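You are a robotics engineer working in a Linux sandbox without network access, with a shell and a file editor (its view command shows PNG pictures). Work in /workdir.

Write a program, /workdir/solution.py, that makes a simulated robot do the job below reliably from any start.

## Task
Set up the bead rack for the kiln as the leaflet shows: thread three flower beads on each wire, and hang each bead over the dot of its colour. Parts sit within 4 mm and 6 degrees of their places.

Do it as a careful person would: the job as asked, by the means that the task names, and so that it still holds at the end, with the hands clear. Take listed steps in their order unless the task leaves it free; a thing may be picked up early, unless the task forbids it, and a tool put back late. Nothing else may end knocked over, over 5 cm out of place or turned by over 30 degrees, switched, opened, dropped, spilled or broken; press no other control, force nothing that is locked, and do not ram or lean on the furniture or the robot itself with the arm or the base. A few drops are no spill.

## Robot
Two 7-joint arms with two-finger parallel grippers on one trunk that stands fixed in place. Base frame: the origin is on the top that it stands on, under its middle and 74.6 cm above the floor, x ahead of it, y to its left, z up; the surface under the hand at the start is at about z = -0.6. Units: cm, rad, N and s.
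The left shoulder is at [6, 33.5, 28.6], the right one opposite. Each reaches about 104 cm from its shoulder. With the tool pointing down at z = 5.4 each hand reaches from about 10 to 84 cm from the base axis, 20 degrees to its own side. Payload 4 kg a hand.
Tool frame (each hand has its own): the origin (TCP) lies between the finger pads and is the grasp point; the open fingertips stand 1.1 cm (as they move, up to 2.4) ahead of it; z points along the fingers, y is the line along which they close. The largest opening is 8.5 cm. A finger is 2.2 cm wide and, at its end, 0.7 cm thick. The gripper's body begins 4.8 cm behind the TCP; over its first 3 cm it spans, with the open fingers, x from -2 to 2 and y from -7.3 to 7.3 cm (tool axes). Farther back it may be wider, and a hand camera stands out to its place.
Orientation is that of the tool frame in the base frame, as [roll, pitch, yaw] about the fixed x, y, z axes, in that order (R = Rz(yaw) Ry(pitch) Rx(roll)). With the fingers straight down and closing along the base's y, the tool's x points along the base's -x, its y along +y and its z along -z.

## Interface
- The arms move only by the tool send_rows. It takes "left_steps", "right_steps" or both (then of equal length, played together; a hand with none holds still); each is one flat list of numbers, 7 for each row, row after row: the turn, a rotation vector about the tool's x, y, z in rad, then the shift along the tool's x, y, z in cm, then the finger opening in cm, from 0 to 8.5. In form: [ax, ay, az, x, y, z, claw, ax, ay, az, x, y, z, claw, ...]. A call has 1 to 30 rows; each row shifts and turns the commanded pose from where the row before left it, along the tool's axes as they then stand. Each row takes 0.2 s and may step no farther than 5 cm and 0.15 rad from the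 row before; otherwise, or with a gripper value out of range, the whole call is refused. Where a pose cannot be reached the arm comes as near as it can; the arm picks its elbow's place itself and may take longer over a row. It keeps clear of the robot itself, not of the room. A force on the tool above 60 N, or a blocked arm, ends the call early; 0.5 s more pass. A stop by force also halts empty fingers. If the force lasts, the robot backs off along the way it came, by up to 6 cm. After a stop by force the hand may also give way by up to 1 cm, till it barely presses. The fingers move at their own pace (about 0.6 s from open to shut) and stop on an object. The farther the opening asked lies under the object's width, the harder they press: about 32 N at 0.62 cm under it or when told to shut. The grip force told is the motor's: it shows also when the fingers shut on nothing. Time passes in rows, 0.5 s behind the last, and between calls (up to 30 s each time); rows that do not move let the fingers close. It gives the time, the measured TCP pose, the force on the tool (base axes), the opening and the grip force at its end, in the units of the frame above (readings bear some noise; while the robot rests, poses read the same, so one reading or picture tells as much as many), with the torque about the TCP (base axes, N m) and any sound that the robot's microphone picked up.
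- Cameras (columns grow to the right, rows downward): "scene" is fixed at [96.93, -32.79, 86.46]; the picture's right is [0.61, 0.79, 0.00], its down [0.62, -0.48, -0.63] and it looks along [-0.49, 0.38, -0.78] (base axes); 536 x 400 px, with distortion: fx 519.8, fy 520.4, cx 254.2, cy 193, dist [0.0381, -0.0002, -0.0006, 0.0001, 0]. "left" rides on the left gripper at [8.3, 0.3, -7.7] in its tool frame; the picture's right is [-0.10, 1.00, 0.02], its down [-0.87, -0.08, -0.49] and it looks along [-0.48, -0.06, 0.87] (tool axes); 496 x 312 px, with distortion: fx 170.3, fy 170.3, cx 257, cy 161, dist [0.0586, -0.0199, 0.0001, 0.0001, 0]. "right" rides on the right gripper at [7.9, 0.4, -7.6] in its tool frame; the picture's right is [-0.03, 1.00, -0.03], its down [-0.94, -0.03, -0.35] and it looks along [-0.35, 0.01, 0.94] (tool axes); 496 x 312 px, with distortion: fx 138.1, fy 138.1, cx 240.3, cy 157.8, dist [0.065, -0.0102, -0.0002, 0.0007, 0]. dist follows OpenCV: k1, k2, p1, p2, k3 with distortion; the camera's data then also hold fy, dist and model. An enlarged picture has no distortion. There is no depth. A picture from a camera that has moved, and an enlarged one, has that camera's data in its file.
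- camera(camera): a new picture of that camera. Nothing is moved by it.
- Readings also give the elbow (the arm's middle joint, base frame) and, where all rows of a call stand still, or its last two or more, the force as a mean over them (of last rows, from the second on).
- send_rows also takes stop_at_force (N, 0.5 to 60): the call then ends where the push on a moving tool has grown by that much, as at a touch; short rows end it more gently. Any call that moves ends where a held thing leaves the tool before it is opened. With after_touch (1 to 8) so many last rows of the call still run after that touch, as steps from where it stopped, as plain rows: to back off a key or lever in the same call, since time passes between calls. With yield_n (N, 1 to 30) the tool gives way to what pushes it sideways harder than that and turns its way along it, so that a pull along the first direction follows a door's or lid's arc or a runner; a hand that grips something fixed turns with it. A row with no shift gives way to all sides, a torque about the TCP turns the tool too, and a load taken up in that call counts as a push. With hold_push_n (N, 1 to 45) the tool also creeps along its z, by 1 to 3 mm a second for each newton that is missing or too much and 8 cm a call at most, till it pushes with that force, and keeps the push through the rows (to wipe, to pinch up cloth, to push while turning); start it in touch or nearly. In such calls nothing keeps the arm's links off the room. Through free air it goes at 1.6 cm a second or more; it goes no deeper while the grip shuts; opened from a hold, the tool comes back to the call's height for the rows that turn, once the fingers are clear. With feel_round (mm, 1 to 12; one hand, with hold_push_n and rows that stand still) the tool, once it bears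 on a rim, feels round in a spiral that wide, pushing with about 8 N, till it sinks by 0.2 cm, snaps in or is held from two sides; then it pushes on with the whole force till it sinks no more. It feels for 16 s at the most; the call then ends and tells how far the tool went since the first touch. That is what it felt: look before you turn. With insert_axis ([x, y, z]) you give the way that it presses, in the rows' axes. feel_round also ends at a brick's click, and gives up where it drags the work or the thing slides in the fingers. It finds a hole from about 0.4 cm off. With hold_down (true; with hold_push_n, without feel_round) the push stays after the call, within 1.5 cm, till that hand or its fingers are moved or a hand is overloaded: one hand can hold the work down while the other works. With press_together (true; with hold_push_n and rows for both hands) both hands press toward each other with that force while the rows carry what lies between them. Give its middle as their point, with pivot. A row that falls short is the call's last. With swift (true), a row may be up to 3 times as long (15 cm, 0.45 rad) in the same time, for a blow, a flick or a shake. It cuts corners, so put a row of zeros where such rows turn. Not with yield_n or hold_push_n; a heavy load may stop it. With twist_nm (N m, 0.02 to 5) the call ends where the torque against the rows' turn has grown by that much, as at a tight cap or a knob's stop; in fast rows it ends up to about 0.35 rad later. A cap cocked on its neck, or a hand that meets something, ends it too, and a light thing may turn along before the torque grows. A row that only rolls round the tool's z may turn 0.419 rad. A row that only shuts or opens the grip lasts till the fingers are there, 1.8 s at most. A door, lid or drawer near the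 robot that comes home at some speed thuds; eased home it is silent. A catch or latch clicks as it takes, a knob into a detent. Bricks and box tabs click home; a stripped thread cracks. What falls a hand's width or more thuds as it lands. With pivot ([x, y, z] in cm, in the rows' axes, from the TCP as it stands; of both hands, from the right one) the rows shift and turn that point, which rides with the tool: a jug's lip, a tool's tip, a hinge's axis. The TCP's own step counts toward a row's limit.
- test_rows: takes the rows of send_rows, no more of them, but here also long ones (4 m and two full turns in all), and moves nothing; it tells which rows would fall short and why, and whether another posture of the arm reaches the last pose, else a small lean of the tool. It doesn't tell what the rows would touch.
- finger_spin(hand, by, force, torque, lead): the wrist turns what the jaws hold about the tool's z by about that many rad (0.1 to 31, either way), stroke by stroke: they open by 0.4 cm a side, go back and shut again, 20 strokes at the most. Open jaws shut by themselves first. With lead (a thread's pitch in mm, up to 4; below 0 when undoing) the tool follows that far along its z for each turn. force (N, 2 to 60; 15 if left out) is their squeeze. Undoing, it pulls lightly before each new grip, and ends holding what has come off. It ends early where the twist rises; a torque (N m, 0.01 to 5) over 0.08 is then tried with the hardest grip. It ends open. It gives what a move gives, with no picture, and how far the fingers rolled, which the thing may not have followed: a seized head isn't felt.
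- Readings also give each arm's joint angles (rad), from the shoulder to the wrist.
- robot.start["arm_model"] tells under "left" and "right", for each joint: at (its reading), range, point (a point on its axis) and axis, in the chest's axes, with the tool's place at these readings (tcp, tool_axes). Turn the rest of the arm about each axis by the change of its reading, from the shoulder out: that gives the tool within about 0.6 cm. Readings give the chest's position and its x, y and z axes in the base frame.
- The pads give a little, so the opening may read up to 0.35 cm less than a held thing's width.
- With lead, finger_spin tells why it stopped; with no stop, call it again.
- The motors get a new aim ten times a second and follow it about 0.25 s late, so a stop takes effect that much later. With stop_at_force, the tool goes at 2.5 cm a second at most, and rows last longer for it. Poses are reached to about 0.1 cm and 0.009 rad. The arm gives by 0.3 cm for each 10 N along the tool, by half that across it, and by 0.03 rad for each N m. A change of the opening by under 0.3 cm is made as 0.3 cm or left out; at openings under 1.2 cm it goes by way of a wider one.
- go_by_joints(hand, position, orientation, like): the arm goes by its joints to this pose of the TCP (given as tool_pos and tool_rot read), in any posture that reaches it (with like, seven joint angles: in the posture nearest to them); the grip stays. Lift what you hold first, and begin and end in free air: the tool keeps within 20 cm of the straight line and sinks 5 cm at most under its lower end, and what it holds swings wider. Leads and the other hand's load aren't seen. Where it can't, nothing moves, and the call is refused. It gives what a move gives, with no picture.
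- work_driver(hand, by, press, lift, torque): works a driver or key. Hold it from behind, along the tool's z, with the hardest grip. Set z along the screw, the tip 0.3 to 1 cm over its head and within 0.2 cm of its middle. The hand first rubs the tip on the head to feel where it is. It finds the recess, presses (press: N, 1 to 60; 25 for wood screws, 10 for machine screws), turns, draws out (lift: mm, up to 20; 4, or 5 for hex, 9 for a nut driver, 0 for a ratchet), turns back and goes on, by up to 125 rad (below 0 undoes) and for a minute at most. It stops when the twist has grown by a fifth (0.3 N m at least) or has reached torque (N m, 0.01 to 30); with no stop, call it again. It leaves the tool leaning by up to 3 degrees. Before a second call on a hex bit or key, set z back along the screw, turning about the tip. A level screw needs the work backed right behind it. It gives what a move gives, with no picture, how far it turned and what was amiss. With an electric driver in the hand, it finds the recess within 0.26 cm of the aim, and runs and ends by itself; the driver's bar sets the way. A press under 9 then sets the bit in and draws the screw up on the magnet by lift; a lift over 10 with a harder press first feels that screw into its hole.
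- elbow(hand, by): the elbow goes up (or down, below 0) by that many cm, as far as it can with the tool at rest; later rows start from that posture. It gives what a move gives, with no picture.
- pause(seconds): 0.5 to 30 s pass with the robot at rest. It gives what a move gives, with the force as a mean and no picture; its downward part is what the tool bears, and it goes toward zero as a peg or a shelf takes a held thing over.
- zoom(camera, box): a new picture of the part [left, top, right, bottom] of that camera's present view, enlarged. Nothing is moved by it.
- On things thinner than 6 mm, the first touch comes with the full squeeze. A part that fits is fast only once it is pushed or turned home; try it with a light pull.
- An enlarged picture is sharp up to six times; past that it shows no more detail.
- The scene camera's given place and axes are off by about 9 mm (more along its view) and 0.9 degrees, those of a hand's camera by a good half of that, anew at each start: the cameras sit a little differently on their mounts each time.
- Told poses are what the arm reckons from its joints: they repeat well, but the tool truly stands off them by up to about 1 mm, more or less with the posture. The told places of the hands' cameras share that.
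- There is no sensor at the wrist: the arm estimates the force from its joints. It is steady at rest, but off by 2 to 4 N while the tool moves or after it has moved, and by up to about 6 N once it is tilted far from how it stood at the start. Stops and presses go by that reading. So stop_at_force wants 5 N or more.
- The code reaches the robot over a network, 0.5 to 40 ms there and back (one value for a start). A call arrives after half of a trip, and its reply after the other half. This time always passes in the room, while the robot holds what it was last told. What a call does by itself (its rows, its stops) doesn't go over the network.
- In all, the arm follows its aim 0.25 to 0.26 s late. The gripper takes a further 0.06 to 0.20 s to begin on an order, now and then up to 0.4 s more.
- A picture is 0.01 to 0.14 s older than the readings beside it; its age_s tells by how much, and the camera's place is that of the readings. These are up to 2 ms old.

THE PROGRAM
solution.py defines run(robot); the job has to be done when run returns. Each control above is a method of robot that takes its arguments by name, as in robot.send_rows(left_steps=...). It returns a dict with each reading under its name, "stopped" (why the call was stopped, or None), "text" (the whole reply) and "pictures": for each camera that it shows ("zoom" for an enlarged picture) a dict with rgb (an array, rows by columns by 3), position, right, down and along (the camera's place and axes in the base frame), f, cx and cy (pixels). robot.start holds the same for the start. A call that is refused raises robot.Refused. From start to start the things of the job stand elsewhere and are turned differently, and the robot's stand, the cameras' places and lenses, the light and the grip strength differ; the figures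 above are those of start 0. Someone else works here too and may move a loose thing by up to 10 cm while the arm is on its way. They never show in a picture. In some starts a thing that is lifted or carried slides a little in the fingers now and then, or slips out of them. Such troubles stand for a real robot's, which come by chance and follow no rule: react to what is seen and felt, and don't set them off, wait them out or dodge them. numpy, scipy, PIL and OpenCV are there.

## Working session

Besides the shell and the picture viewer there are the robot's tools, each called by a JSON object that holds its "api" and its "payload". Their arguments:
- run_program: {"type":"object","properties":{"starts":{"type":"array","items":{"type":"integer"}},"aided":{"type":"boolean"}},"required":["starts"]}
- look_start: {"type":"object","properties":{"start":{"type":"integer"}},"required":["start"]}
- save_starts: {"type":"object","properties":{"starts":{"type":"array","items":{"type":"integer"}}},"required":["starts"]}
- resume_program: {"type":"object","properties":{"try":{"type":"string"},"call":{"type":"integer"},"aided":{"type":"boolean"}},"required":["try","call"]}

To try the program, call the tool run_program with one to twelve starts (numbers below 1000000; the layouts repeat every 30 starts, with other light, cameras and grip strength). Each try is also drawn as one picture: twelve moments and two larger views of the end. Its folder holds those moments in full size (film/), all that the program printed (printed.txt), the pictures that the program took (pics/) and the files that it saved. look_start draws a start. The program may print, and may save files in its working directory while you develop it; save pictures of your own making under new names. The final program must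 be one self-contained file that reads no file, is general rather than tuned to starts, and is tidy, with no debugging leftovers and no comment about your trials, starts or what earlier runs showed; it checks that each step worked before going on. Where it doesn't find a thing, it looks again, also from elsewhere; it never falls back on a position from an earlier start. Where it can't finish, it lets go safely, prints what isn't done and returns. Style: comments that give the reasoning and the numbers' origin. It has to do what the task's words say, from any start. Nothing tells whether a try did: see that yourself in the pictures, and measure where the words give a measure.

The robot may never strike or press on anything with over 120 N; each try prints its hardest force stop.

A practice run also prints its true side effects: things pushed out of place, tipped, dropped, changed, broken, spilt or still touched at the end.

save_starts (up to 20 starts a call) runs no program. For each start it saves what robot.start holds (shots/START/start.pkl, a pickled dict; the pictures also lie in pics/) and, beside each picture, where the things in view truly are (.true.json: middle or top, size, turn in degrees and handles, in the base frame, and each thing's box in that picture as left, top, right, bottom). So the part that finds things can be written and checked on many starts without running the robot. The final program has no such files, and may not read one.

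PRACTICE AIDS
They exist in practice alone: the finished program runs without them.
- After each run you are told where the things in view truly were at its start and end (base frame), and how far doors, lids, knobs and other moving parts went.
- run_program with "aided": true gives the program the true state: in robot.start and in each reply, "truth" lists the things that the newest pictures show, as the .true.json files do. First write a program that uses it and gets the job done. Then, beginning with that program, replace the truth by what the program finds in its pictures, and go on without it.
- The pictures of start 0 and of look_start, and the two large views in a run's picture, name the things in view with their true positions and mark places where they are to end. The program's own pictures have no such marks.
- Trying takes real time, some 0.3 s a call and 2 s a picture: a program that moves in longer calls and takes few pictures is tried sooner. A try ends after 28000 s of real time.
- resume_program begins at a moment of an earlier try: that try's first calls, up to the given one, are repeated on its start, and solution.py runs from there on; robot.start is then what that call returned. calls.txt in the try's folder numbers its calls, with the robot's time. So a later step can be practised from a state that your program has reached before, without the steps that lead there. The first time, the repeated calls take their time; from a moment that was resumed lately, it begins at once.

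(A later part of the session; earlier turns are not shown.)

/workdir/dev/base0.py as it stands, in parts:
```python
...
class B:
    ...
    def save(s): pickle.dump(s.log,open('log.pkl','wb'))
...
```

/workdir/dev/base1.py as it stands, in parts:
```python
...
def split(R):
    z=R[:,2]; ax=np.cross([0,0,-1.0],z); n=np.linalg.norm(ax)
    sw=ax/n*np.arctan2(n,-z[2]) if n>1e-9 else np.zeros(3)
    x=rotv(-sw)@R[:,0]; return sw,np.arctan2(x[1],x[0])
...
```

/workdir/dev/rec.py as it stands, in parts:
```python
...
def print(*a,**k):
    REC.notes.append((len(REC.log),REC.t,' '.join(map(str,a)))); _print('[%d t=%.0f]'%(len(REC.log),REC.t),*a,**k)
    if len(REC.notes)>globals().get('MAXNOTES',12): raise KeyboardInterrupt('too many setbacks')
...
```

{"api": "run_program", "payload": {"starts": [212,213,214,215,216,217,218,219,220,221,222,223]}}

```text
start 212: the program ran to its end; ended at 868 s after 751 calls; force stops 0; side effects: none; picture: runs/035_start212/film.png
truly, at the start (base frame, cm): notched end plate middle [56.9, -18.9, 4.4], turned 117.0 degrees; notched end plate middle [62.3, -27.8, 4.4], turned -31.0 degrees; bead wire middle [19.7, 4.0, 2.9], turned -40.0 degrees; flower bead middle [74.1, -35.8, 1.8], turned -33.0 degrees; flower bead middle [75.4, -23.7, 1.8], turned -129.0 degrees; flower bead middle [56.3, 7.2, 1.4], turned 16.0 degrees; bead wire middle [22.3, 7.0, 2.9], turned -40.0 degrees; flower bead middle [28.7, 26.7, 1.8], turned -123.0 degrees; flower bead middle [80.4, -33.5, 0.6], turned 86.0 degrees; flower bead middle [57.7, 0.1, 1.8], turned 142.0 degrees; bead wire middle [24.8, 10.0, 2.9], turned -40.0 degrees; flower bead middle [33.7, 18.9, 1.8], turned -9.0 degrees; flower bead middle [35.5, 14.8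, 1.8], turned -167.0 degrees; flower bead middle [78.0, -14.6, 1.8], turned 5.0 degrees; bead rack leaflet middle [18.2, -21.7, 13.2], turned 141.0 degrees; bead rack board middle [47.0, -5.6, 1.8], turned 140.0 degrees
truly, at the end (base frame, cm): notched end plate middle [39.4, -2.2, 6.0], turned 140.0 degrees; notched end plate middle [51.6, -12.6, 6.0], turned -40.0 degrees; bead wire middle [48.6, -3.5, 8.3], turned -40.0 degrees; flower bead middle [45.6, -14.1, 8.1], turned -130.0 degrees; flower bead middle [49.0, -10.3, 8.1], turned -130.0 degrees; flower bead middle [38.6, -8.2, 8.1], turned -130.0 degrees; bead wire middle [45.5, -7.3, 8.3], turned -40.0 degrees; flower bead middle [45.1, -0.6, 8.1], turned 50.0 degrees; flower bead middle [52.2, -6.6, 8.1], turned 50.0 degrees; flower bead middle [42.0, -4.3, 8.1], turned -130.0 degrees; bead wire middle [42.2, -11.2, 8.3], turned -40.0 degrees; flower bead middle [45.5, -7.3, 8.1], turned -130.0 degrees; flower bead middle [48.6, -3.5, 8.1], turned -130.0 degrees; flower bead middle [42.3, -11.2, 8.1], turned -130.0 degrees; grog cup middle [44.7, -42.1, 4.4], turned 134.0 degrees; bead rack leaflet middle [18.2, -21.7, 13.2], turned 141.0 degrees
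The rack is set up.

start 213: the program ran to its end; ended at 687 s after 638 calls; force stops 0; side effects: none; picture: runs/035_start213/film.png
truly, at the start (base frame, cm): notched end plate middle [51.8, -19.6, 3.9], turned 168.0 degrees; notched end plate middle [57.4, -25.3, 3.9], turned 135.0 degrees; bead wire middle [17.2, 6.1, 2.5], turned 137.0 degrees; flower bead middle [70.8, -31.7, 1.4], turned 0.0 degrees; flower bead middle [17.0, 30.2, 0.3], turned 24.0 degrees; flower bead middle [25.6, -2.4, 1.4], turned 90.0 degrees; bead wire middle [19.8, 9.0, 2.5], turned -43.0 degrees; flower bead middle [62.0, -39.0, 1.4], turned -84.0 degrees; flower bead middle [19.4, 13.3, 1.4], turned 144.0 degrees; flower bead middle [53.8, -2.8, 1.4], turned 109.0 degrees; bead wire middle [22.4, 11.8, 2.5], turned -43.0 degrees; flower bead middle [75.6, -27.6, 1.4], turned 113.0 degrees; flower bead middle [70.0, -18.7, 1.4], turned -63.0 degrees; flower bead middle [61.0, -2.2, 1.4], turned 43.0 degrees; bead rack leaflet middle [21.2, -22.2, 12.8], turned 137.0 degrees; bead rack foot middle [41.4, -6.0, 2.0], turned 137.0 degrees
truly, at the end (base frame, cm): notched end plate middle [35.8, -0.7, 5.5], turned 137.0 degrees; notched end plate middle [47.1, -11.3, 5.5], turned 137.0 degrees; bead wire middle [44.7, -2.5, 7.7], turned 137.0 degrees; flower bead middle [44.7, -2.5, 7.5], turned 47.0 degrees; flower bead middle [41.5, 0.5, 7.5], turned -133.0 degrees; flower bead middle [34.8, -6.5, 7.5], turned 47.0 degrees; bead wire middle [41.4, -6.1, 7.7], turned -43.0 degrees; flower bead middle [44.7, -9.1, 7.5], turned -133.0 degrees; flower bead middle [41.5, -6.1, 7.5], turned -134.0 degrees; flower bead middle [41.4, -12.6, 7.5], turned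 47.0 degrees; bead wire middle [38.1, -9.6, 7.7], turned -43.0 degrees; flower bead middle [48.0, -5.5, 7.5], turned 47.0 degrees; flower bead middle [38.2, -3.0, 7.5], turned 47.0 degrees; flower bead middle [38.1, -9.5, 7.5], turned -133.0 degrees; bead rack leaflet middle [21.2, -22.2, 12.8], turned 137.0 degrees; glaze jar middle [18.2, -50.3, 4.6], turned -157.0 degrees
The rack is set up.

start 214: the program ran to its end; ended at 723 s after 660 calls; force stops 0; side effects: none; picture: runs/035_start214/film.png
truly, at the start (base frame, cm): notched end plate middle [43.6, -14.3, 3.5], turned 72.0 degrees; notched end plate middle [45.1, -22.2, 3.5], turned -107.0 degrees; bead wire middle [41.8, 25.8, 2.1], turned -92.0 degrees; flower bead middle [36.7, -28.4, 1.1], turned 149.0 degrees; flower bead middle [35.9, 23.2, -0.1], turned -98.0 degrees; flower bead middle [47.0, -39.4, 1.1], turned -147.0 degrees; bead wire middle [45.6, 25.7, 2.1], turned -92.0 degrees; flower bead middle [63.5, 15.4, 1.1], turned -23.0 degrees; flower bead middle [49.2, -33.6, 1.1], turned -173.0 degrees; flower bead middle [63.7, 24.6, 1.1], turned -73.0 degrees; bead wire middle [49.5, 25.6, 2.1], turned -92.0 degrees; flower bead middle [60.9, -25.5, 1.1], turned -75.0 degrees; flower bead middle [61.2, 6.6, 1.1], turned 93.0 degrees; flower bead middle [61.8, -19.4, 1.1], turned 45.0 degrees; bead rack foot middle [48.6, -0.2, 1.6], turned 88.0 degrees; bead rack board middle [51.0, -0.3, 1.1], turned 88.0 degrees
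truly, at the end (base frame, cm): notched end plate middle [48.8, 7.5, 5.1], turned 88.0 degrees; notched end plate middle [48.3, -7.8, 5.1], turned -92.0 degrees; bead wire middle [53.3, -0.2, 7.3], turned -92.0 degrees; flower bead middle [43.7, -4.4, 7.1], turned 178.0 degrees; flower bead middle [53.4, 4.1, 7.1], turned 178.0 degrees; flower bead middle [53.1, -4.7, 7.1], turned 178.0 degrees; bead wire middle [48.6, -0.1, 7.3], turned -92.0 degrees; flower bead middle [48.4, -4.6, 7.1], turned -2.0 degrees; flower bead middle [48.6, -0.1, 7.1], turned 178.0 degrees; flower bead middle [53.3, -0.2, 7.1], turned 178.0 degrees; bead wire middle [43.8, -0.2, 7.3], turned -92.0 degrees; flower bead middle [43.9, 4.3, 7.1], turned 178.0 degrees; flower bead middle [48.7, 4.3, 7.1], turned 178.0 degrees; flower bead middle [43.8, -0.1, 7.1], turned -2.0 degrees; grog cup middle [22.1, -42.3, 3.8], turned -71.0 degrees
Setback: a bead is not where it was.
The rack is set up.

start 215: the program ran to its end; ended at 691 s after 639 calls; force stops 0; side effects: none; picture: runs/035_start215/film.png
truly, at the start (base frame, cm): notched end plate middle [41.0, -22.2, 3.6], turned 64.0 degrees; notched end plate middle [41.7, -26.5, 3.6], turned 73.0 degrees; bead wire middle [39.7, 22.3, 2.1], turned -91.0 degrees; flower bead middle [45.7, 20.6, 1.1], turned 143.0 degrees; flower bead middle [59.2, 30.3, 1.1], turned -119.0 degrees; flower bead middle [63.5, 8.0, 1.1], turned -178.0 degrees; bead wire middle [43.7, 22.2, 2.1], turned -91.0 degrees; flower bead middle [59.4, -37.9, 1.1], turned 59.0 degrees; flower bead middle [56.9, -31.9, 1.1], turned -139.0 degrees; flower bead middle [56.4, -26.0, 1.1], turned 112.0 degrees; bead wire middle [47.7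, 22.1, 2.1], turned -91.0 degrees; flower bead middle [48.9, -48.4, -0.1], turned -26.0 degrees; flower bead middle [31.9, -37.0, -0.1], turned -88.0 degrees; flower bead middle [33.9, 2.9, 0.6], turned 22.0 degrees; bead rack foot middle [47.0, -4.7, 1.7], turned 89.0 degrees; bead rack board middle [49.5, -4.8, 1.1], turned 89.0 degrees
truly, at the end (base frame, cm): notched end plate middle [47.2, 3.2, 5.2], turned 89.0 degrees; notched end plate middle [46.7, -12.7, 5.2], turned 89.0 degrees; bead wire middle [51.9, -4.8, 7.5], turned -92.0 degrees; flower bead middle [47.1, -0.1, 7.3], turned -2.0 degrees; flower bead middle [52.1, -0.3, 7.3], turned 178.0 degrees; flower bead middle [51.8, -9.5, 7.3], turned 178.0 degrees; bead wire middle [42.0, -4.6, 7.5], turned -92.0 degrees; flower bead middle [42.0, -4.5, 7.3], turned -2.0 degrees; flower bead middle [42.1, 0.0, 7.3], turned 178.0 degrees; flower bead middle [41.9, -9.1, 7.3], turned 178.0 degrees; bead wire middle [47.0, -4.7, 7.5], turned -92.0 degrees; flower bead middle [47.0, -4.7, 7.3], turned 178.0 degrees; flower bead middle [51.9, -4.7, 7.3], turned 178.0 degrees; flower bead middle [46.9, -9.3, 7.3], turned -2.0 degrees; grog cup middle [39.6, -64.0, 3.7], turned -115.0 degrees; glaze jar middle [63.5, -65.4, 4.1], turned 94.0 degrees
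The rack is set up.

start 216: the program ran to its end; ended at 809 s after 1045 calls; force stops 0; side effects: none; picture: runs/035_start216/film.png
truly, at the start (base frame, cm): notched end plate middle [54.2, -15.9, 4.1], turned -46.0 degrees; notched end plate middle [57.6, -18.2, 4.1], turned -52.0 degrees; bead wire middle [19.7, 11.4, 2.7], turned -43.0 degrees; flower bead middle [70.1, -26.8, 1.6], turned -18.0 degrees; flower bead middle [39.1, 29.2, 0.5], turned -150.0 degrees; flower bead middle [57.7, -24.6, 1.6], turned 17.0 degrees; bead wire middle [22.3, 14.3, 2.7], turned 137.0 degrees; flower bead middle [23.7, 14.1, 1.6], turned 154.0 degrees; flower bead middle [64.9, -11.2, 1.6], turned 107.0 degrees; flower bead middle [35.2, -11.4, 0.5], turned -173.0 degrees; bead wire middle [25.0, 17.1, 2.7], turned -43.0 degrees; flower bead middle [76.8, -5.1, 0.5], turned -175.0 degrees; flower bead middle [41.1, 15.7, 1.6], turned -69.0 degrees; flower bead middle [61.9, -31.5, 1.6], turned 163.0 degrees; bead rack foot middle [43.9, -0.9, 2.2], turned 137.0 degrees; bead rack board middle [45.6, 0.9, 1.6], turned 137.0 degrees
truly, at the end (base frame, cm): notched end plate middle [38.3, 4.4, 5.7], turned -43.0 degrees; notched end plate middle [49.6, -6.2, 5.7], turned -43.0 degrees; bead wire middle [47.2, 2.7, 7.9], turned -43.0 degrees; flower bead middle [40.6, 2.1, 7.7], turned 47.0 degrees; flower bead middle [44.0, 5.6, 7.7], turned -133.0 degrees; flower bead middle [43.9, -0.9, 7.7], turned 47.0 degrees; bead wire middle [40.6, -4.4, 7.9], turned 137.0 degrees; flower bead middle [47.0, -3.9, 7.7], turned -136.0 degrees; flower bead middle [37.2, -1.3, 7.7], turned 47.0 degrees; flower bead middle [43.7, -7.4, 7.7], turned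 -133.0 degrees; bead wire middle [43.8, -0.8, 7.9], turned -43.0 degrees; flower bead middle [50.5, -0.4, 7.7], turned 47.0 degrees; flower bead middle [47.3, 2.6, 7.7], turned -133.0 degrees; flower bead middle [40.6, -4.4, 7.7], turned -133.0 degrees; brush pot middle [49.8, -38.4, 4.8], turned -19.0 degrees; bead rack leaflet middle [20.8, -21.3, 13.1], turned 145.0 degrees
Setback: a part slipped out of the right hand.
The rack is set up.

start 217: the program ran to its end; ended at 1831 s after 2177 calls; force stops 0; side effects: none; picture: runs/035_start217/film.png
truly, at the start (base frame, cm): notched end plate middle [25.0, -9.9, 3.6], turned 86.0 degrees; notched end plate middle [22.3, -15.8, 3.6], turned -93.0 degrees; bead wire middle [54.6, 23.3, 2.1], turned -136.0 degrees; flower bead middle [10.5, -15.5, 1.0], turned -2.0 degrees; flower bead middle [72.8, 5.3, 0.6], turned 17.0 degrees; flower bead middle [50.8, -16.1, 0.5], turned 74.0 degrees; bead wire middle [57.3, 20.5, 2.1], turned -136.0 degrees; flower bead middle [52.3, 30.6, -0.2], turned 58.0 degrees; flower bead middle [9.1, -19.7, 1.0], turned -19.0 degrees; flower bead middle [51.3, -9.5, 1.0], turned -12.0 degrees; bead wire middle [60.1, 17.7, 2.1], turned -136.0 degrees; flower bead middle [36.2, 10.8, 1.0], turned 130.0 degrees; flower bead middle [19.9, -29.2, 1.0], turned -175.0 degrees; flower bead middle [25.9, -31.8, 1.0], turned -118.0 degrees; bead rack leaflet middle [24.1, 25.3, 12.4], turned 37.0 degrees; bead rack foot middle [41.0, -0.6, 1.6], turned 44.0 degrees
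truly, at the end (base frame, cm): notched end plate middle [47.2, 5.3, 5.2], turned 44.0 degrees; notched end plate middle [35.4, -6.0, 5.1], turned -136.0 degrees; bead wire middle [44.5, -4.1, 7.4], turned 44.0 degrees; flower bead middle [34.4, -0.2, 7.2], turned -45.0 degrees; flower bead middle [47.6, -1.0, 7.3], turned -64.0 degrees; flower bead middle [41.0, -0.6, 7.2], turned -46.0 degrees; bead wire middle [41.1, -0.6, 7.4], turned 44.0 degrees; flower bead middle [37.8, -3.8, 7.2], turned -46.0 degrees; flower bead middle [40.9, 6.1, 7.3], turned 134.0 degrees; flower bead middle [44.2, 2.6, 7.3], turned 134.0 degrees; bead wire middle [37.6, 2.9, 7.4], turned 44.0 degrees; flower bead middle [41.2, -7.3, 7.2], turned -47.0 degrees; flower bead middle [44.4, -4.1, 7.2], turned 134.0 degrees; flower bead middle [37.6, 3.0, 7.2], turned 134.0 degrees; grog cup middle [43.1, 55.6, 3.7], turned 136.0 degrees; bead rack leaflet middle [24.1, 25.3, 12.4], turned 37.0 degrees
Setback: no plate is to be had.
Setback: a part slipped out of the left hand.
Setback: a bead did not come down the wire.
The rack is set up.

start 218: the program ran to its end; ended at 671 s after 611 calls; force stops 0; side effects: none; picture: runs/035_start218/film.png
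truly, at the start (base frame, cm): notched end plate middle [48.8, -14.8, 3.5], turned 119.0 degrees; notched end plate middle [48.6, -23.5, 3.5], turned -97.0 degrees; bead wire middle [43.1, 28.0, 2.0], turned 91.0 degrees; flower bead middle [42.5, -32.8, 0.9], turned -88.0 degrees; flower bead middle [64.5, -27.9, 0.9], turned -16.0 degrees; flower bead middle [42.4, -26.8, 0.9], turned 73.0 degrees; bead wire middle [47.0, 28.0, 2.0], turned -89.0 degrees; flower bead middle [43.0, 26.3, 0.9], turned -51.0 degrees; flower bead middle [63.4, 29.9, 0.9], turned 7.0 degrees; flower bead middle [69.2, -2.8, 0.4], turned -28.0 degrees; bead wire middle [50.9, 28.1, 2.0], turned -89.0 degrees; flower bead middle [65.1, -22.2, 0.9], turned 151.0 degrees; flower bead middle [67.1, -6.1, 0.9], turned 135.0 degrees; flower bead middle [37.8, 2.6, 0.4], turned -42.0 degrees; bead rack foot middle [51.1, 1.7, 1.5], turned 91.0 degrees; bead rack board middle [53.5, 1.8, 0.9], turned 91.0 degrees
truly, at the end (base frame, cm): notched end plate middle [51.0, 9.5, 5.0], turned 91.0 degrees; notched end plate middle [51.2, -6.1, 5.0], turned -89.0 degrees; bead wire middle [46.2, 1.6, 7.3], turned 91.0 degrees; flower bead middle [50.9, 6.2, 7.1], turned 1.0 degrees; flower bead middle [46.2, 1.7, 7.1], turned 1.0 degrees; flower bead middle [51.0, 1.7, 7.1], turned 1.0 degrees; bead wire middle [55.9, 1.8, 7.3], turned -89.0 degrees; flower bead middle [55.9, 6.3, 7.1], turned -179.0 degrees; flower bead middle [55.9, -2.8, 7.1], turned 0.0 degrees; flower bead middle [55.9, 1.9, 7.1], turned -179.0 degrees; bead wire middle [51.0, 1.6, 7.3], turned -89.0 degrees; flower bead middle [46.2, 6.2, 7.1], turned 1.0 degrees; flower bead middle [46.2, -2.8, 7.1], turned 0.0 degrees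; flower bead middle [51.1, -2.8, 7.1], turned -179.0 degrees; grog cup middle [48.5, 53.3, 3.6], turned 27.0 degrees; glaze jar middle [56.1, -58.2, 4.1], turned 4.0 degrees
The rack is set up.

start 219: the program ran to its end; ended at 628 s after 603 calls; force stops 0; side effects: none; picture: runs/035_start219/film.png
truly, at the start (base frame, cm): notched end plate middle [45.5, -11.7, 3.2], turned -102.0 degrees; notched end plate middle [44.7, -20.7, 3.2], turned -72.0 degrees; bead wire middle [37.2, 29.3, 1.8], turned -86.0 degrees; flower bead middle [61.2, -7.9, 0.8], turned 9.0 degrees; flower bead middle [49.0, 43.2, 0.8], turned 71.0 degrees; flower bead middle [62.2, 0.2, 0.8], turned 100.0 degrees; bead wire middle [41.0, 29.6, 1.8], turned -86.0 degrees; flower bead middle [59.1, 32.6, 0.8], turned -136.0 degrees; flower bead middle [47.0, -40.5, -0.3], turned -94.0 degrees; flower bead middle [49.2, 27.8, 0.8], turned -168.0 degrees; bead wire middle [44.7, 29.9, 1.8], turned -86.0 degrees; flower bead middle [62.9, -32.4, 0.8], turned 90.0 degrees; flower bead middle [59.5, -43.1, -0.3], turned 78.0 degrees; flower bead middle [47.0, -31.5, 0.8], turned -9.0 degrees; bead rack foot middle [46.4, 4.6, 1.4], turned 94.0 degrees; bead rack board middle [48.8, 4.8, 0.8], turned 94.0 degrees
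truly, at the end (base frame, cm): notched end plate middle [45.9, 12.1, 4.7], turned -86.0 degrees; notched end plate middle [47.0, -2.8, 4.7], turned -86.0 degrees; bead wire middle [51.1, 4.7, 6.9], turned -86.0 degrees; flower bead middle [42.0, 0.0, 6.7], turned -176.0 degrees; flower bead middle [50.8, 9.1, 6.7], turned 4.0 degrees; flower bead middle [41.4, 8.6, 6.7], turned 4.0 degrees; bead wire middle [46.4, 4.5, 6.9], turned -86.0 degrees; flower bead middle [46.7, 0.3, 6.7], turned -176.0 degrees; flower bead middle [51.3, 0.7, 6.7], turned -176.0 degrees; flower bead middle [51.1, 4.8, 6.7], turned -176.0 degrees; bead wire middle [41.7, 4.2, 6.9], turned -86.0 degrees; flower bead middle [46.4, 4.6, 6.7], turned 4.0 degrees; flower bead middle [46.1, 8.9, 6.7], turned 4.0 degrees; flower bead middle [41.7, 4.2, 6.7], turned 4.0 degrees; glaze jar middle [52.0, -52.7, 4.0], turned 168.0 degrees; glaze jar middle [65.9, -59.6, 4.0], turned -10.0 degrees
The rack is set up.

start 220: the program ran to its end; ended at 803 s after 739 calls; force stops 0; side effects: none; picture: runs/035_start220/film.png
truly, at the start (base frame, cm): notched end plate middle [46.4, -6.4, 3.6], turned -88.0 degrees; notched end plate middle [46.8, -14.6, 3.6], turned 87.0 degrees; bead wire middle [42.2, 34.2, 2.1], turned 89.0 degrees; flower bead middle [52.9, -19.0, 1.1], turned 8.0 degrees; flower bead middle [68.3, 44.4, -0.1], turned -95.0 degrees; flower bead middle [63.9, 25.0, 1.1], turned 157.0 degrees; bead wire middle [46.0, 34.1, 2.1], turned 90.0 degrees; flower bead middle [41.4, 33.6, 1.1], turned 158.0 degrees; flower bead middle [43.6, -35.4, -0.1], turned -109.0 degrees; flower bead middle [40.8, 20.9, 1.1], turned -93.0 degrees; bead wire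 middle [49.9, 34.1, 2.1], turned -91.0 degrees; flower bead middle [67.0, -28.5, 0.6], turned -156.0 degrees; flower bead middle [54.8, -35.1, -0.1], turned -7.0 degrees; flower bead middle [65.1, -6.6, 1.1], turned -172.0 degrees; grog cup middle [40.9, -53.1, 3.8], turned 28.0 degrees; brush pot middle [62.6, -52.2, 4.3], turned 113.0 degrees
truly, at the end (base frame, cm): notched end plate middle [49.9, 15.8, 5.1], turned -90.0 degrees; notched end plate middle [49.8, 0.4, 5.1], turned 90.0 degrees; bead wire middle [45.0, 8.2, 7.4], turned 90.0 degrees; flower bead middle [45.1, 3.6, 7.2], turned 0.0 degrees; flower bead middle [54.7, 12.5, 7.1], turned 179.0 degrees; flower bead middle [49.9, 8.2, 7.2], turned 180.0 degrees; bead wire middle [54.7, 8.2, 7.4], turned -91.0 degrees; flower bead middle [49.9, 3.8, 7.2], turned 179.0 degrees; flower bead middle [45.0, 12.6, 7.2], turned 180.0 degrees; flower bead middle [54.7, 8.0, 7.1], turned -1.0 degrees; bead wire middle [49.9, 8.1, 7.4], turned 90.0 degrees; flower bead middle [54.6, 3.6, 7.1], turned 179.0 degrees; flower bead middle [50.0, 12.6, 7.2], turned 180.0 degrees; flower bead middle [45.0, 8.2, 7.1], turned 0.0 degrees; grog cup middle [40.9, -53.1, 3.8], turned 28.0 degrees; brush pot middle [62.6, -52.2, 4.3], turned 113.0 degrees
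The rack is set up.

start 221: the program ran to its end; ended at 668 s after 609 calls; force stops 0; side effects: none; picture: runs/035_start221/film.png
truly, at the start (base frame, cm): notched end plate middle [37.8, -14.8, 4.0], turned -134.0 degrees; notched end plate middle [38.4, -20.5, 4.0], turned 57.0 degrees; bead wire middle [38.2, 27.2, 2.6], turned -93.0 degrees; flower bead middle [34.1, -24.1, 1.6], turned 153.0 degrees; flower bead middle [33.6, -32.6, 1.6], turned -143.0 degrees; flower bead middle [60.2, 36.5, 1.6], turned 43.0 degrees; bead wire middle [41.9, 27.0, 2.6], turned -93.0 degrees; flower bead middle [52.2, 13.9, 1.6], turned 3.0 degrees; flower bead middle [60.1, 29.1, 1.6], turned 162.0 degrees; flower bead middle [57.2, -12.0, 1.6], turned -19.0 degrees; bead wire middle [45.7, 26.8, 2.6], turned -93.0 degrees; flower bead middle [45.4, -36.6, 1.6], turned 169.0 degrees; flower bead middle [44.0, -32.2, 1.6], turned 42.0 degrees; flower bead middle [56.5, -7.7, 1.6], turned 170.0 degrees; bead rack foot middle [44.4, 1.5, 2.2], turned 87.0 degrees; bead rack board middle [46.8, 1.3, 1.6], turned 87.0 degrees
truly, at the end (base frame, cm): notched end plate middle [44.8, 8.9, 5.6], turned -93.0 degrees; notched end plate middle [44.0, -6.1, 5.6], turned 87.0 degrees; bead wire middle [49.1, 1.2, 7.7], turned -93.0 degrees; flower bead middle [44.7, 5.8, 7.5], turned 177.0 degrees; flower bead middle [49.3, 5.6, 7.5], turned 177.0 degrees; flower bead middle [49.0, -3.1, 7.5], turned -3.0 degrees; bead wire middle [44.5, 1.4, 7.7], turned -93.0 degrees; flower bead middle [44.3, -2.9, 7.5], turned -3.0 degrees; flower bead middle [44.5, 1.4, 7.5], turned 177.0 degrees; flower bead middle [39.5, -2.7, 7.5], turned 177.0 degrees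; bead wire middle [39.7, 1.8, 7.7], turned -93.0 degrees; flower bead middle [39.9, 6.0, 7.5], turned -3.0 degrees; flower bead middle [49.1, 1.3, 7.5], turned -3.0 degrees; flower bead middle [39.7, 1.8, 7.5], turned 177.0 degrees; brush pot middle [22.3, 50.3, 4.8], turned -26.0 degrees
The rack is set up.

start 222: the program ran to its end; ended at 717 s after 673 calls; force stops 0; side effects: none; picture: runs/035_start222/film.png
truly, at the start (base frame, cm): notched end plate middle [40.1, -19.9, 3.4], turned 133.0 degrees; notched end plate middle [42.9, -27.3, 3.4], turned 112.0 degrees; bead wire middle [40.0, 24.1, 2.0], turned -93.0 degrees; flower bead middle [31.2, -31.7, -0.3], turned 99.0 degrees; flower bead middle [65.8, 21.8, 0.4], turned -90.0 degrees; flower bead middle [63.8, -21.0, 0.4], turned 86.0 degrees; bead wire middle [43.9, 23.5, 2.0], turned -92.0 degrees; flower bead middle [55.3, 31.7, 0.9], turned 163.0 degrees; flower bead middle [55.2, -47.8, -0.3], turned -105.0 degrees; flower bead middle [55.7, 10.4, 0.9], turned -105.0 degrees; bead wire middle [47.8, 23.7, 2.0], turned -93.0 degrees; flower bead middle [40.7, -42.9, 0.9], turned 117.0 degrees; flower bead middle [31.4, -41.3, 0.3], turned -42.0 degrees; flower bead middle [36.5, 19.4, 0.9], turned -132.0 degrees; bead rack foot middle [46.6, -2.7, 1.5], turned 87.0 degrees; bead rack board middle [49.0, -2.8, 0.9], turned 87.0 degrees
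truly, at the end (base frame, cm): notched end plate middle [47.0, 5.2, 5.0], turned 87.0 degrees; notched end plate middle [46.3, -10.5, 5.0], turned 87.0 degrees; bead wire middle [51.6, -2.9, 7.3], turned -92.0 degrees; flower bead middle [46.8, 1.8, 7.1], turned 178.0 degrees; flower bead middle [46.3, -7.2, 7.1], turned 177.0 degrees; flower bead middle [51.4, -7.4, 7.0], turned 177.0 degrees; bead wire middle [46.6, -2.7, 7.3], turned -93.0 degrees; flower bead middle [51.7, 1.6, 7.0], turned 178.0 degrees; flower bead middle [46.6, -2.8, 7.0], turned 177.0 degrees; flower bead middle [41.4, -7.0, 7.0], turned 177.0 degrees; bead wire middle [41.6, -2.5, 7.3], turned -93.0 degrees; flower bead middle [41.8, 2.1, 7.1], turned 178.0 degrees; flower bead middle [51.6, -2.8, 7.1], turned -3.0 degrees; flower bead middle [41.7, -2.4, 7.0], turned 177.0 degrees; brush pot middle [32.3, 53.5, 4.1], turned 162.0 degrees; grog cup middle [24.7, -58.4, 3.6], turned -59.0 degrees
The rack is set up.

start 223: the program ran to its end; ended at 682 s after 645 calls; force stops 0; side effects: none; picture: runs/035_start223/film.png
truly, at the start (base frame, cm): notched end plate middle [45.7, -13.8, 3.7], turned -94.0 degrees; notched end plate middle [48.1, -19.8, 3.7], turned 91.0 degrees; bead wire middle [43.2, 30.0, 2.3], turned -91.0 degrees; flower bead middle [39.5, -23.2, 1.2], turned 59.0 degrees; flower bead middle [51.3, 33.0, 1.2], turned 51.0 degrees; flower bead middle [65.2, 2.4, 1.2], turned 29.0 degrees; bead wire middle [47.1, 29.9, 2.3], turned -91.0 degrees; flower bead middle [37.2, 35.8, 0.1], turned -96.0 degrees; flower bead middle [51.7, -32.4, 1.2], turned -49.0 degrees; flower bead middle [46.2, 26.5, 1.2], turned -171.0 degrees; bead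 wire middle [50.9, 29.8, 2.3], turned -92.0 degrees; flower bead middle [65.4, 7.9, 1.2], turned -174.0 degrees; flower bead middle [63.5, -22.0, 1.2], turned -117.0 degrees; flower bead middle [63.6, -34.7, 1.2], turned -120.0 degrees; bead rack leaflet middle [21.3, -0.8, 12.6], turned 82.0 degrees; bead rack foot middle [50.3, 3.6, 1.8], turned 89.0 degrees
truly, at the end (base frame, cm): notched end plate middle [50.5, 11.4, 5.3], turned -91.0 degrees; notched end plate middle [50.2, -4.1, 5.3], turned 89.0 degrees; bead wire middle [55.2, 3.5, 7.5], turned -91.0 degrees; flower bead middle [50.5, 8.1, 7.3], turned -1.0 degrees; flower bead middle [50.3, -0.8, 7.3], turned 179.0 degrees; flower bead middle [45.6, 8.3, 7.3], turned -2.0 degrees; bead wire middle [50.4, 3.7, 7.5], turned -91.0 degrees; flower bead middle [55.3, 8.0, 7.3], turned 179.0 degrees; flower bead middle [50.4, 3.8, 7.3], turned -1.0 degrees; flower bead middle [55.2, 3.6, 7.3], turned 179.0 degrees; bead wire middle [45.5, 3.6, 7.5], turned 89.0 degrees; flower bead middle [55.1, -1.0, 7.3], turned -1.0 degrees; flower bead middle [45.5, -0.9, 7.3], turned 179.0 degrees; flower bead middle [45.5, 3.7, 7.3], turned 179.0 degrees; glaze jar middle [22.7, -41.6, 4.3], turned 124.0 degrees; glaze jar middle [58.5, 59.4, 4.3], turned -95.0 degrees
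Setback: a bead is not where it was.
The rack is set up.
```

```bash
cd /workdir; cat dev/uv.py; ls runs/035_start217/pics | wc -l; awk '{c[$4]++} END{for(k in c)print k,c[k]}' runs/035_start217/calls.txt; awk 'NR>1 && $2-p>8{print prev; print $0; print ""} {p=$2; prev=$0}' runs/035_start217/calls.txt | head -60; sed -n 173,194p src/50_job.py; sed -n 247,268p src/50_job.py
```

```text
# uv.py RUN t0 t1 [cols] : montage of an unaided run's pictures between two robot times
import sys,glob,re,os
from PIL import Image,ImageDraw
run='/workdir/runs/'+sys.argv[1]
calls=[l.split() for l in open(run+'/calls.txt')]
z=[(int(c[0]),float(c[1])) for c in calls if c[3] in('zoom','camera')]
fs=sorted(glob.glob(run+'/pics/*zoom.png'),key=lambda f:int(os.path.basename(f).split('_')[0]))
assert len(fs)==len(z),(len(fs),len(z))
t0,t1=map(float,sys.argv[2:4]); cols=int(sys.argv[4]) if len(sys.argv)>4 else 3
sel=[(c,t,f) for (c,t),f in zip(z,fs) if t0<=t<=t1]
w=1488//cols; h=w*312//496
M=Image.new('RGB',(w*cols,h*((len(sel)+cols-1)//cols)))
for i,(c,t,f) in enumerate(sel):
    im=Image.open(f).convert('RGB').resize((w,h)); ImageDraw.Draw(im).text((3,3),'%d %.0fs'%(c,t),fill=(255,255,0)); M.paste(im,(i%cols*w,i//cols*h))
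M.save('/workdir/dev/v.png'); print([(c,os.path.basename(f)[:-9]) for c,t,f in sel])
810
zoom 402
send_rows 820
go_by_joints 3
elbow 7
test_rows 945
60 73.8 s zoom
61 82.3 s test_rows

87 110.3 s zoom
88 119.6 s test_rows

    def seat_of(self, side):
        middle = self.rack.at(side * SLOT_U, 0, FOOT_TOP + PLATE_HIGH / 2)
        return Plate("wood", self.rack.scale, middle, frame(self.rack.v))

    def seated(self, plate, side):
        """Whether a plate stands as its slot would hold it. On the rim it is 1 cm higher."""
        seat = self.seat_of(side)
        return (np.all(np.abs((plate.centre - seat.centre) @ seat.axes) < [0.5, 0.4, 0.25])
                and np.all(np.abs(plate.axis @ seat.axes[:, 1:]) < 0.04))

    def seat_plate(self, side):
        if any(self.seated(plate, side) for plate in self.all(Plate)):
            return
        hand = next((hand for hand in (self.left, self.right) if hand.load), None)
        hand = hand or self.take_plate(side)
        if isinstance(hand.load[0], FallenPlate):
            hand = self.hand_over(hand)
        self.lower_plate(hand, side)
        plate = self.inspect(self.release(hand, 2.5), hand)
        if not plate or not self.seated(plate, side):
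            raise Setback("a plate does not stand in its slot")

    def lower_plate(self, hand, side):
        """Brings the held plate over its slot, measures both again, and feels it down."""
        def pose(way):
            return hand.pose_for(self.seat_of(side).centre, frame(way * self.rack.v))

        above = RIM_TOP - FOOT_TOP + 0.5
        _, axes = self.go(hand, [(self.strain(hand, *pose(way)), *pose(way)) for way in (1, -1)],
                          above + 1.5)
        self.check_foot(hand)
        self.remeasure(hand, [hand.look(hand.held()[0].at(Plate.landmark), 12)], 1.5, 0.25)
        pos, axes = pose(np.sign(axes[:, 0] @ self.rack.v))
        hand.settle(pos + above * UP, axes)
        hand.feel(-(above + 0.6) * UP, 0.15)
        # The rim would stop it 1 cm short. Below that the slot narrows, and a plate that is
        # a degree askew wedges there, so it is pushed on with a slight twisting to and fro.
        if 0.15 < hand.pos[2] - pos[2] < 0.8:
            twists = 0.025 * np.sin(np.linspace(0, 4 * np.pi, 17))
            places = np.linspace(hand.pos, pos - 0.3 * UP, len(twists))
            hand.send(hand.rows([(place, turn(twist * UP) @ axes)
                                 for place, twist in zip(places, twists)]), stop_at_force=20)

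    # --- Beads
```

View /workdir/runs/035_start217/film.png

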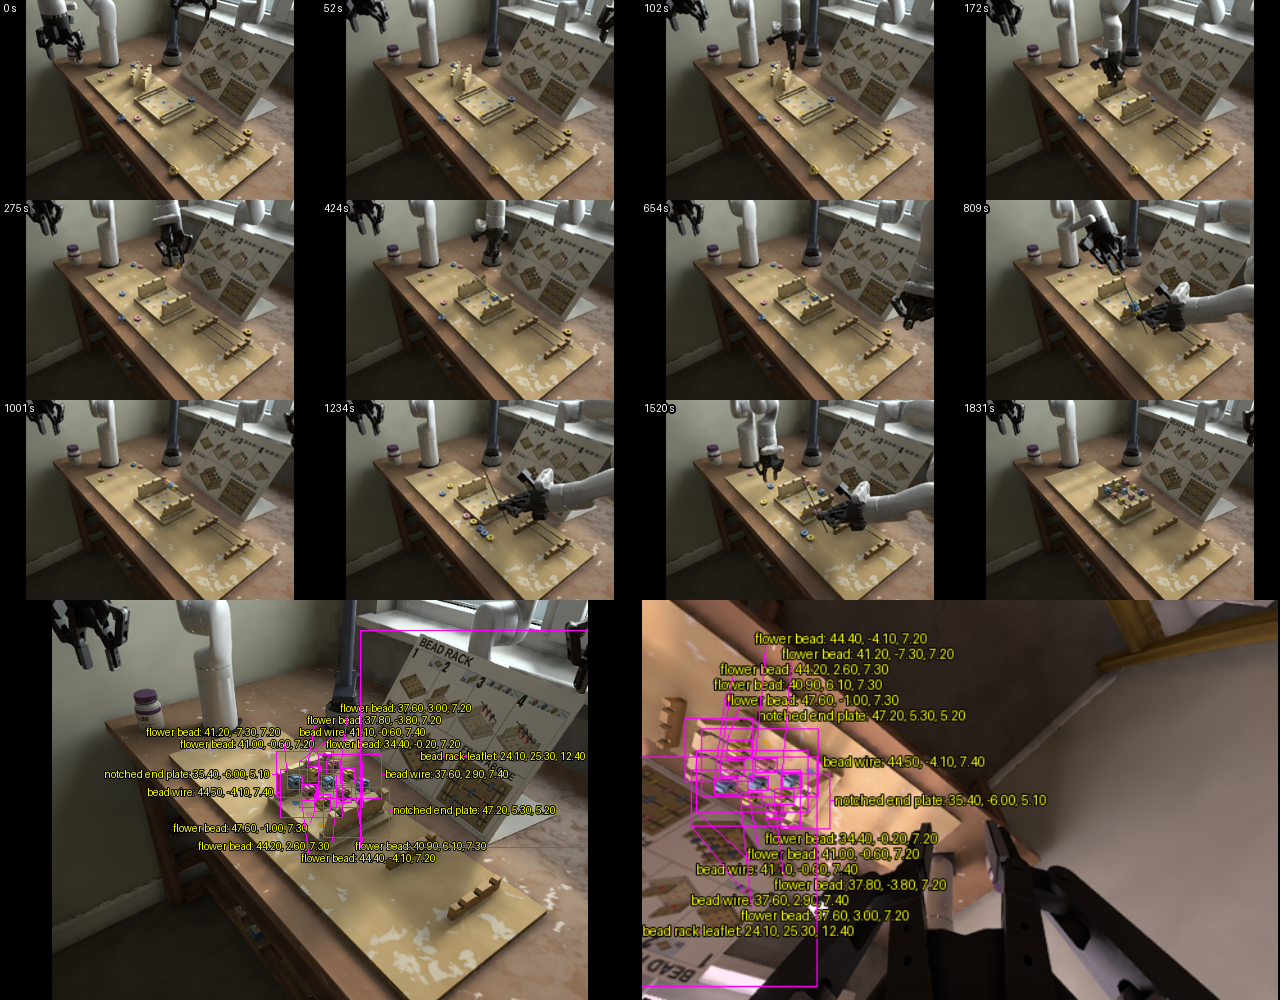

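```bash
cd /workdir && ls runs/035_start217/film/ && python3 - <<'EOF'
import glob
from PIL import Image,ImageDraw
fs=sorted(glob.glob('runs/035_start217/film/*.png'))
print([(f[-20:],Image.open(f).size) for f in fs][:14])
fs=fs[:12]
M=Image.new('RGB',(4*390,3*330))
for i,f in enumerate(fs):
    im=Image.open(f).convert('RGB'); s=im.size[0]/536
    c=im.crop([int(v*s) for v in (210,145,340,255)]).resize((390,330),Image.LANCZOS); ImageDraw.Draw(c).text((3,3),f.split('/')[-1],fill=(255,255,0)); M.paste(c,(i%4*390,i//4*330))
M.save('dev/v.png')
EOF
```

```text
00_0s.png
01_52s.png
02_102s.png
03_172s.png
04_275s.png
05_424s.png
06_654s.png
07_809s.png
08_1001s.png
09_1234s.png
10_1520s.png
11_1831s.png
[('rt217/film/00_0s.png', (640, 400)), ('t217/film/01_52s.png', (640, 400)), ('217/film/02_102s.png', (640, 400)), ('217/film/03_172s.png', (640, 400)), ('217/film/04_275s.png', (640, 400)), ('217/film/05_424s.png', (640, 400)), ('217/film/06_654s.png', (640, 400)), ('217/film/07_809s.png', (640, 400)), ('17/film/08_1001s.png', (640, 400)), ('17/film/09_1234s.png', (640, 400)), ('17/film/10_1520s.png', (640, 400)), ('17/film/11_1831s.png', (640, 400))]
```

View /workdir/dev/v.png

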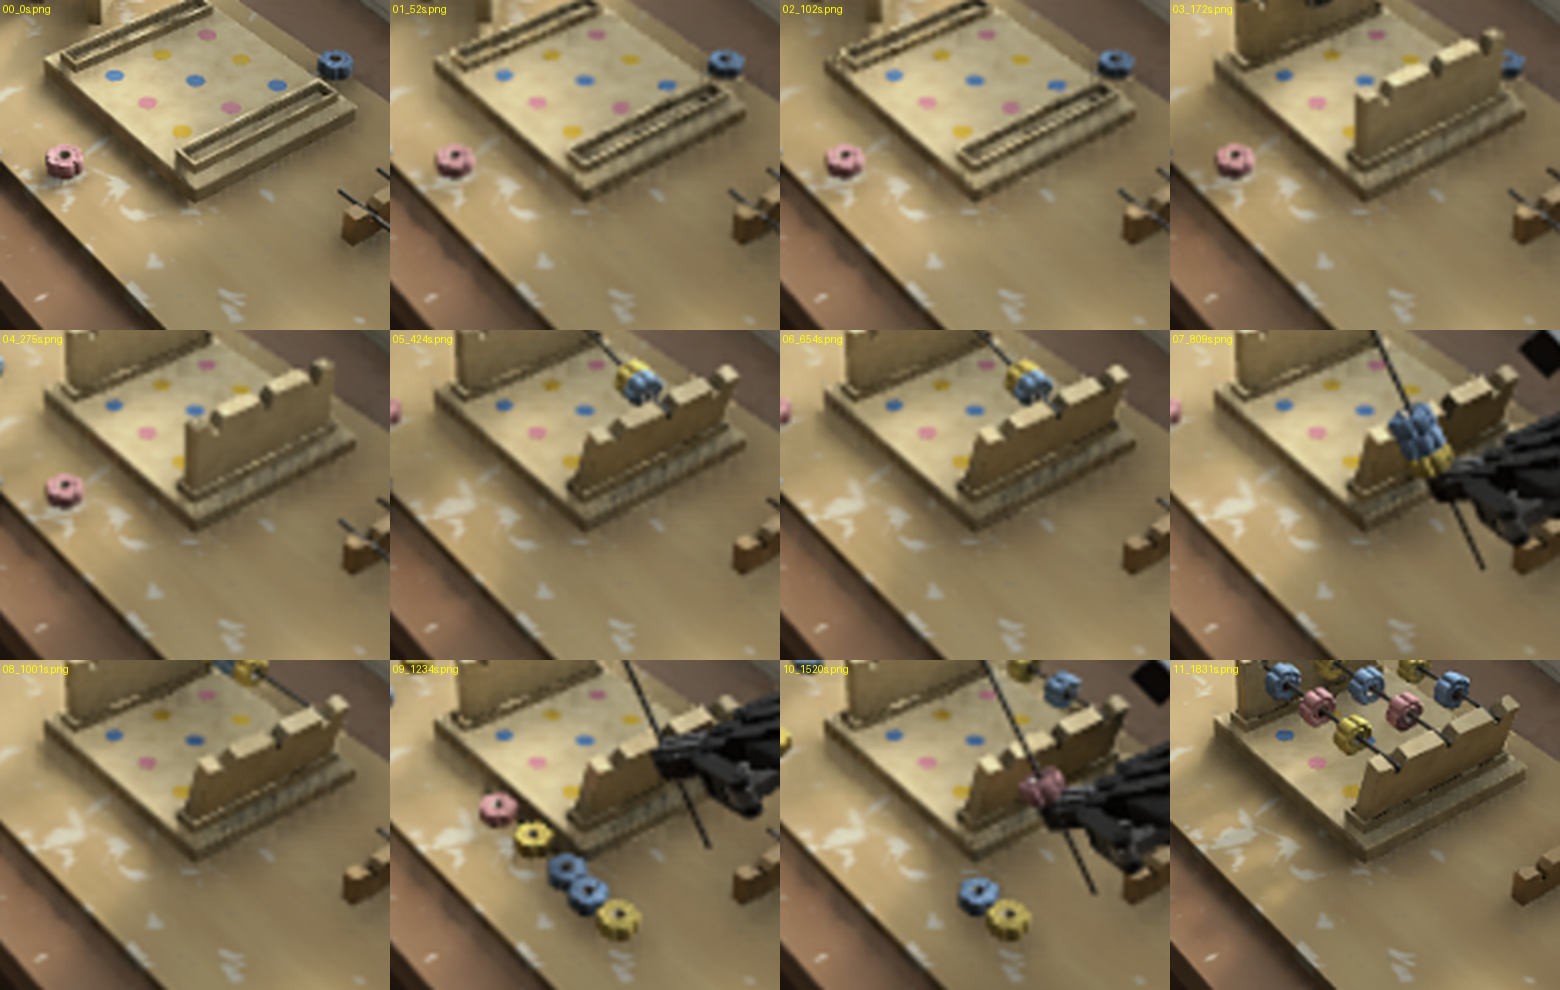

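```bash
cd /workdir; python3 dev/uv.py 035_start217 335 412 5
```

```text
[(295, '330'), (300, '336'), (303, '339'), (309, '345'), (314, '351'), (319, '356'), (327, '364'), (332, '370'), (343, '381'), (344, '382'), (347, '385'), (350, '388'), (353, '392'), (356, '395'), (359, '398')]
```

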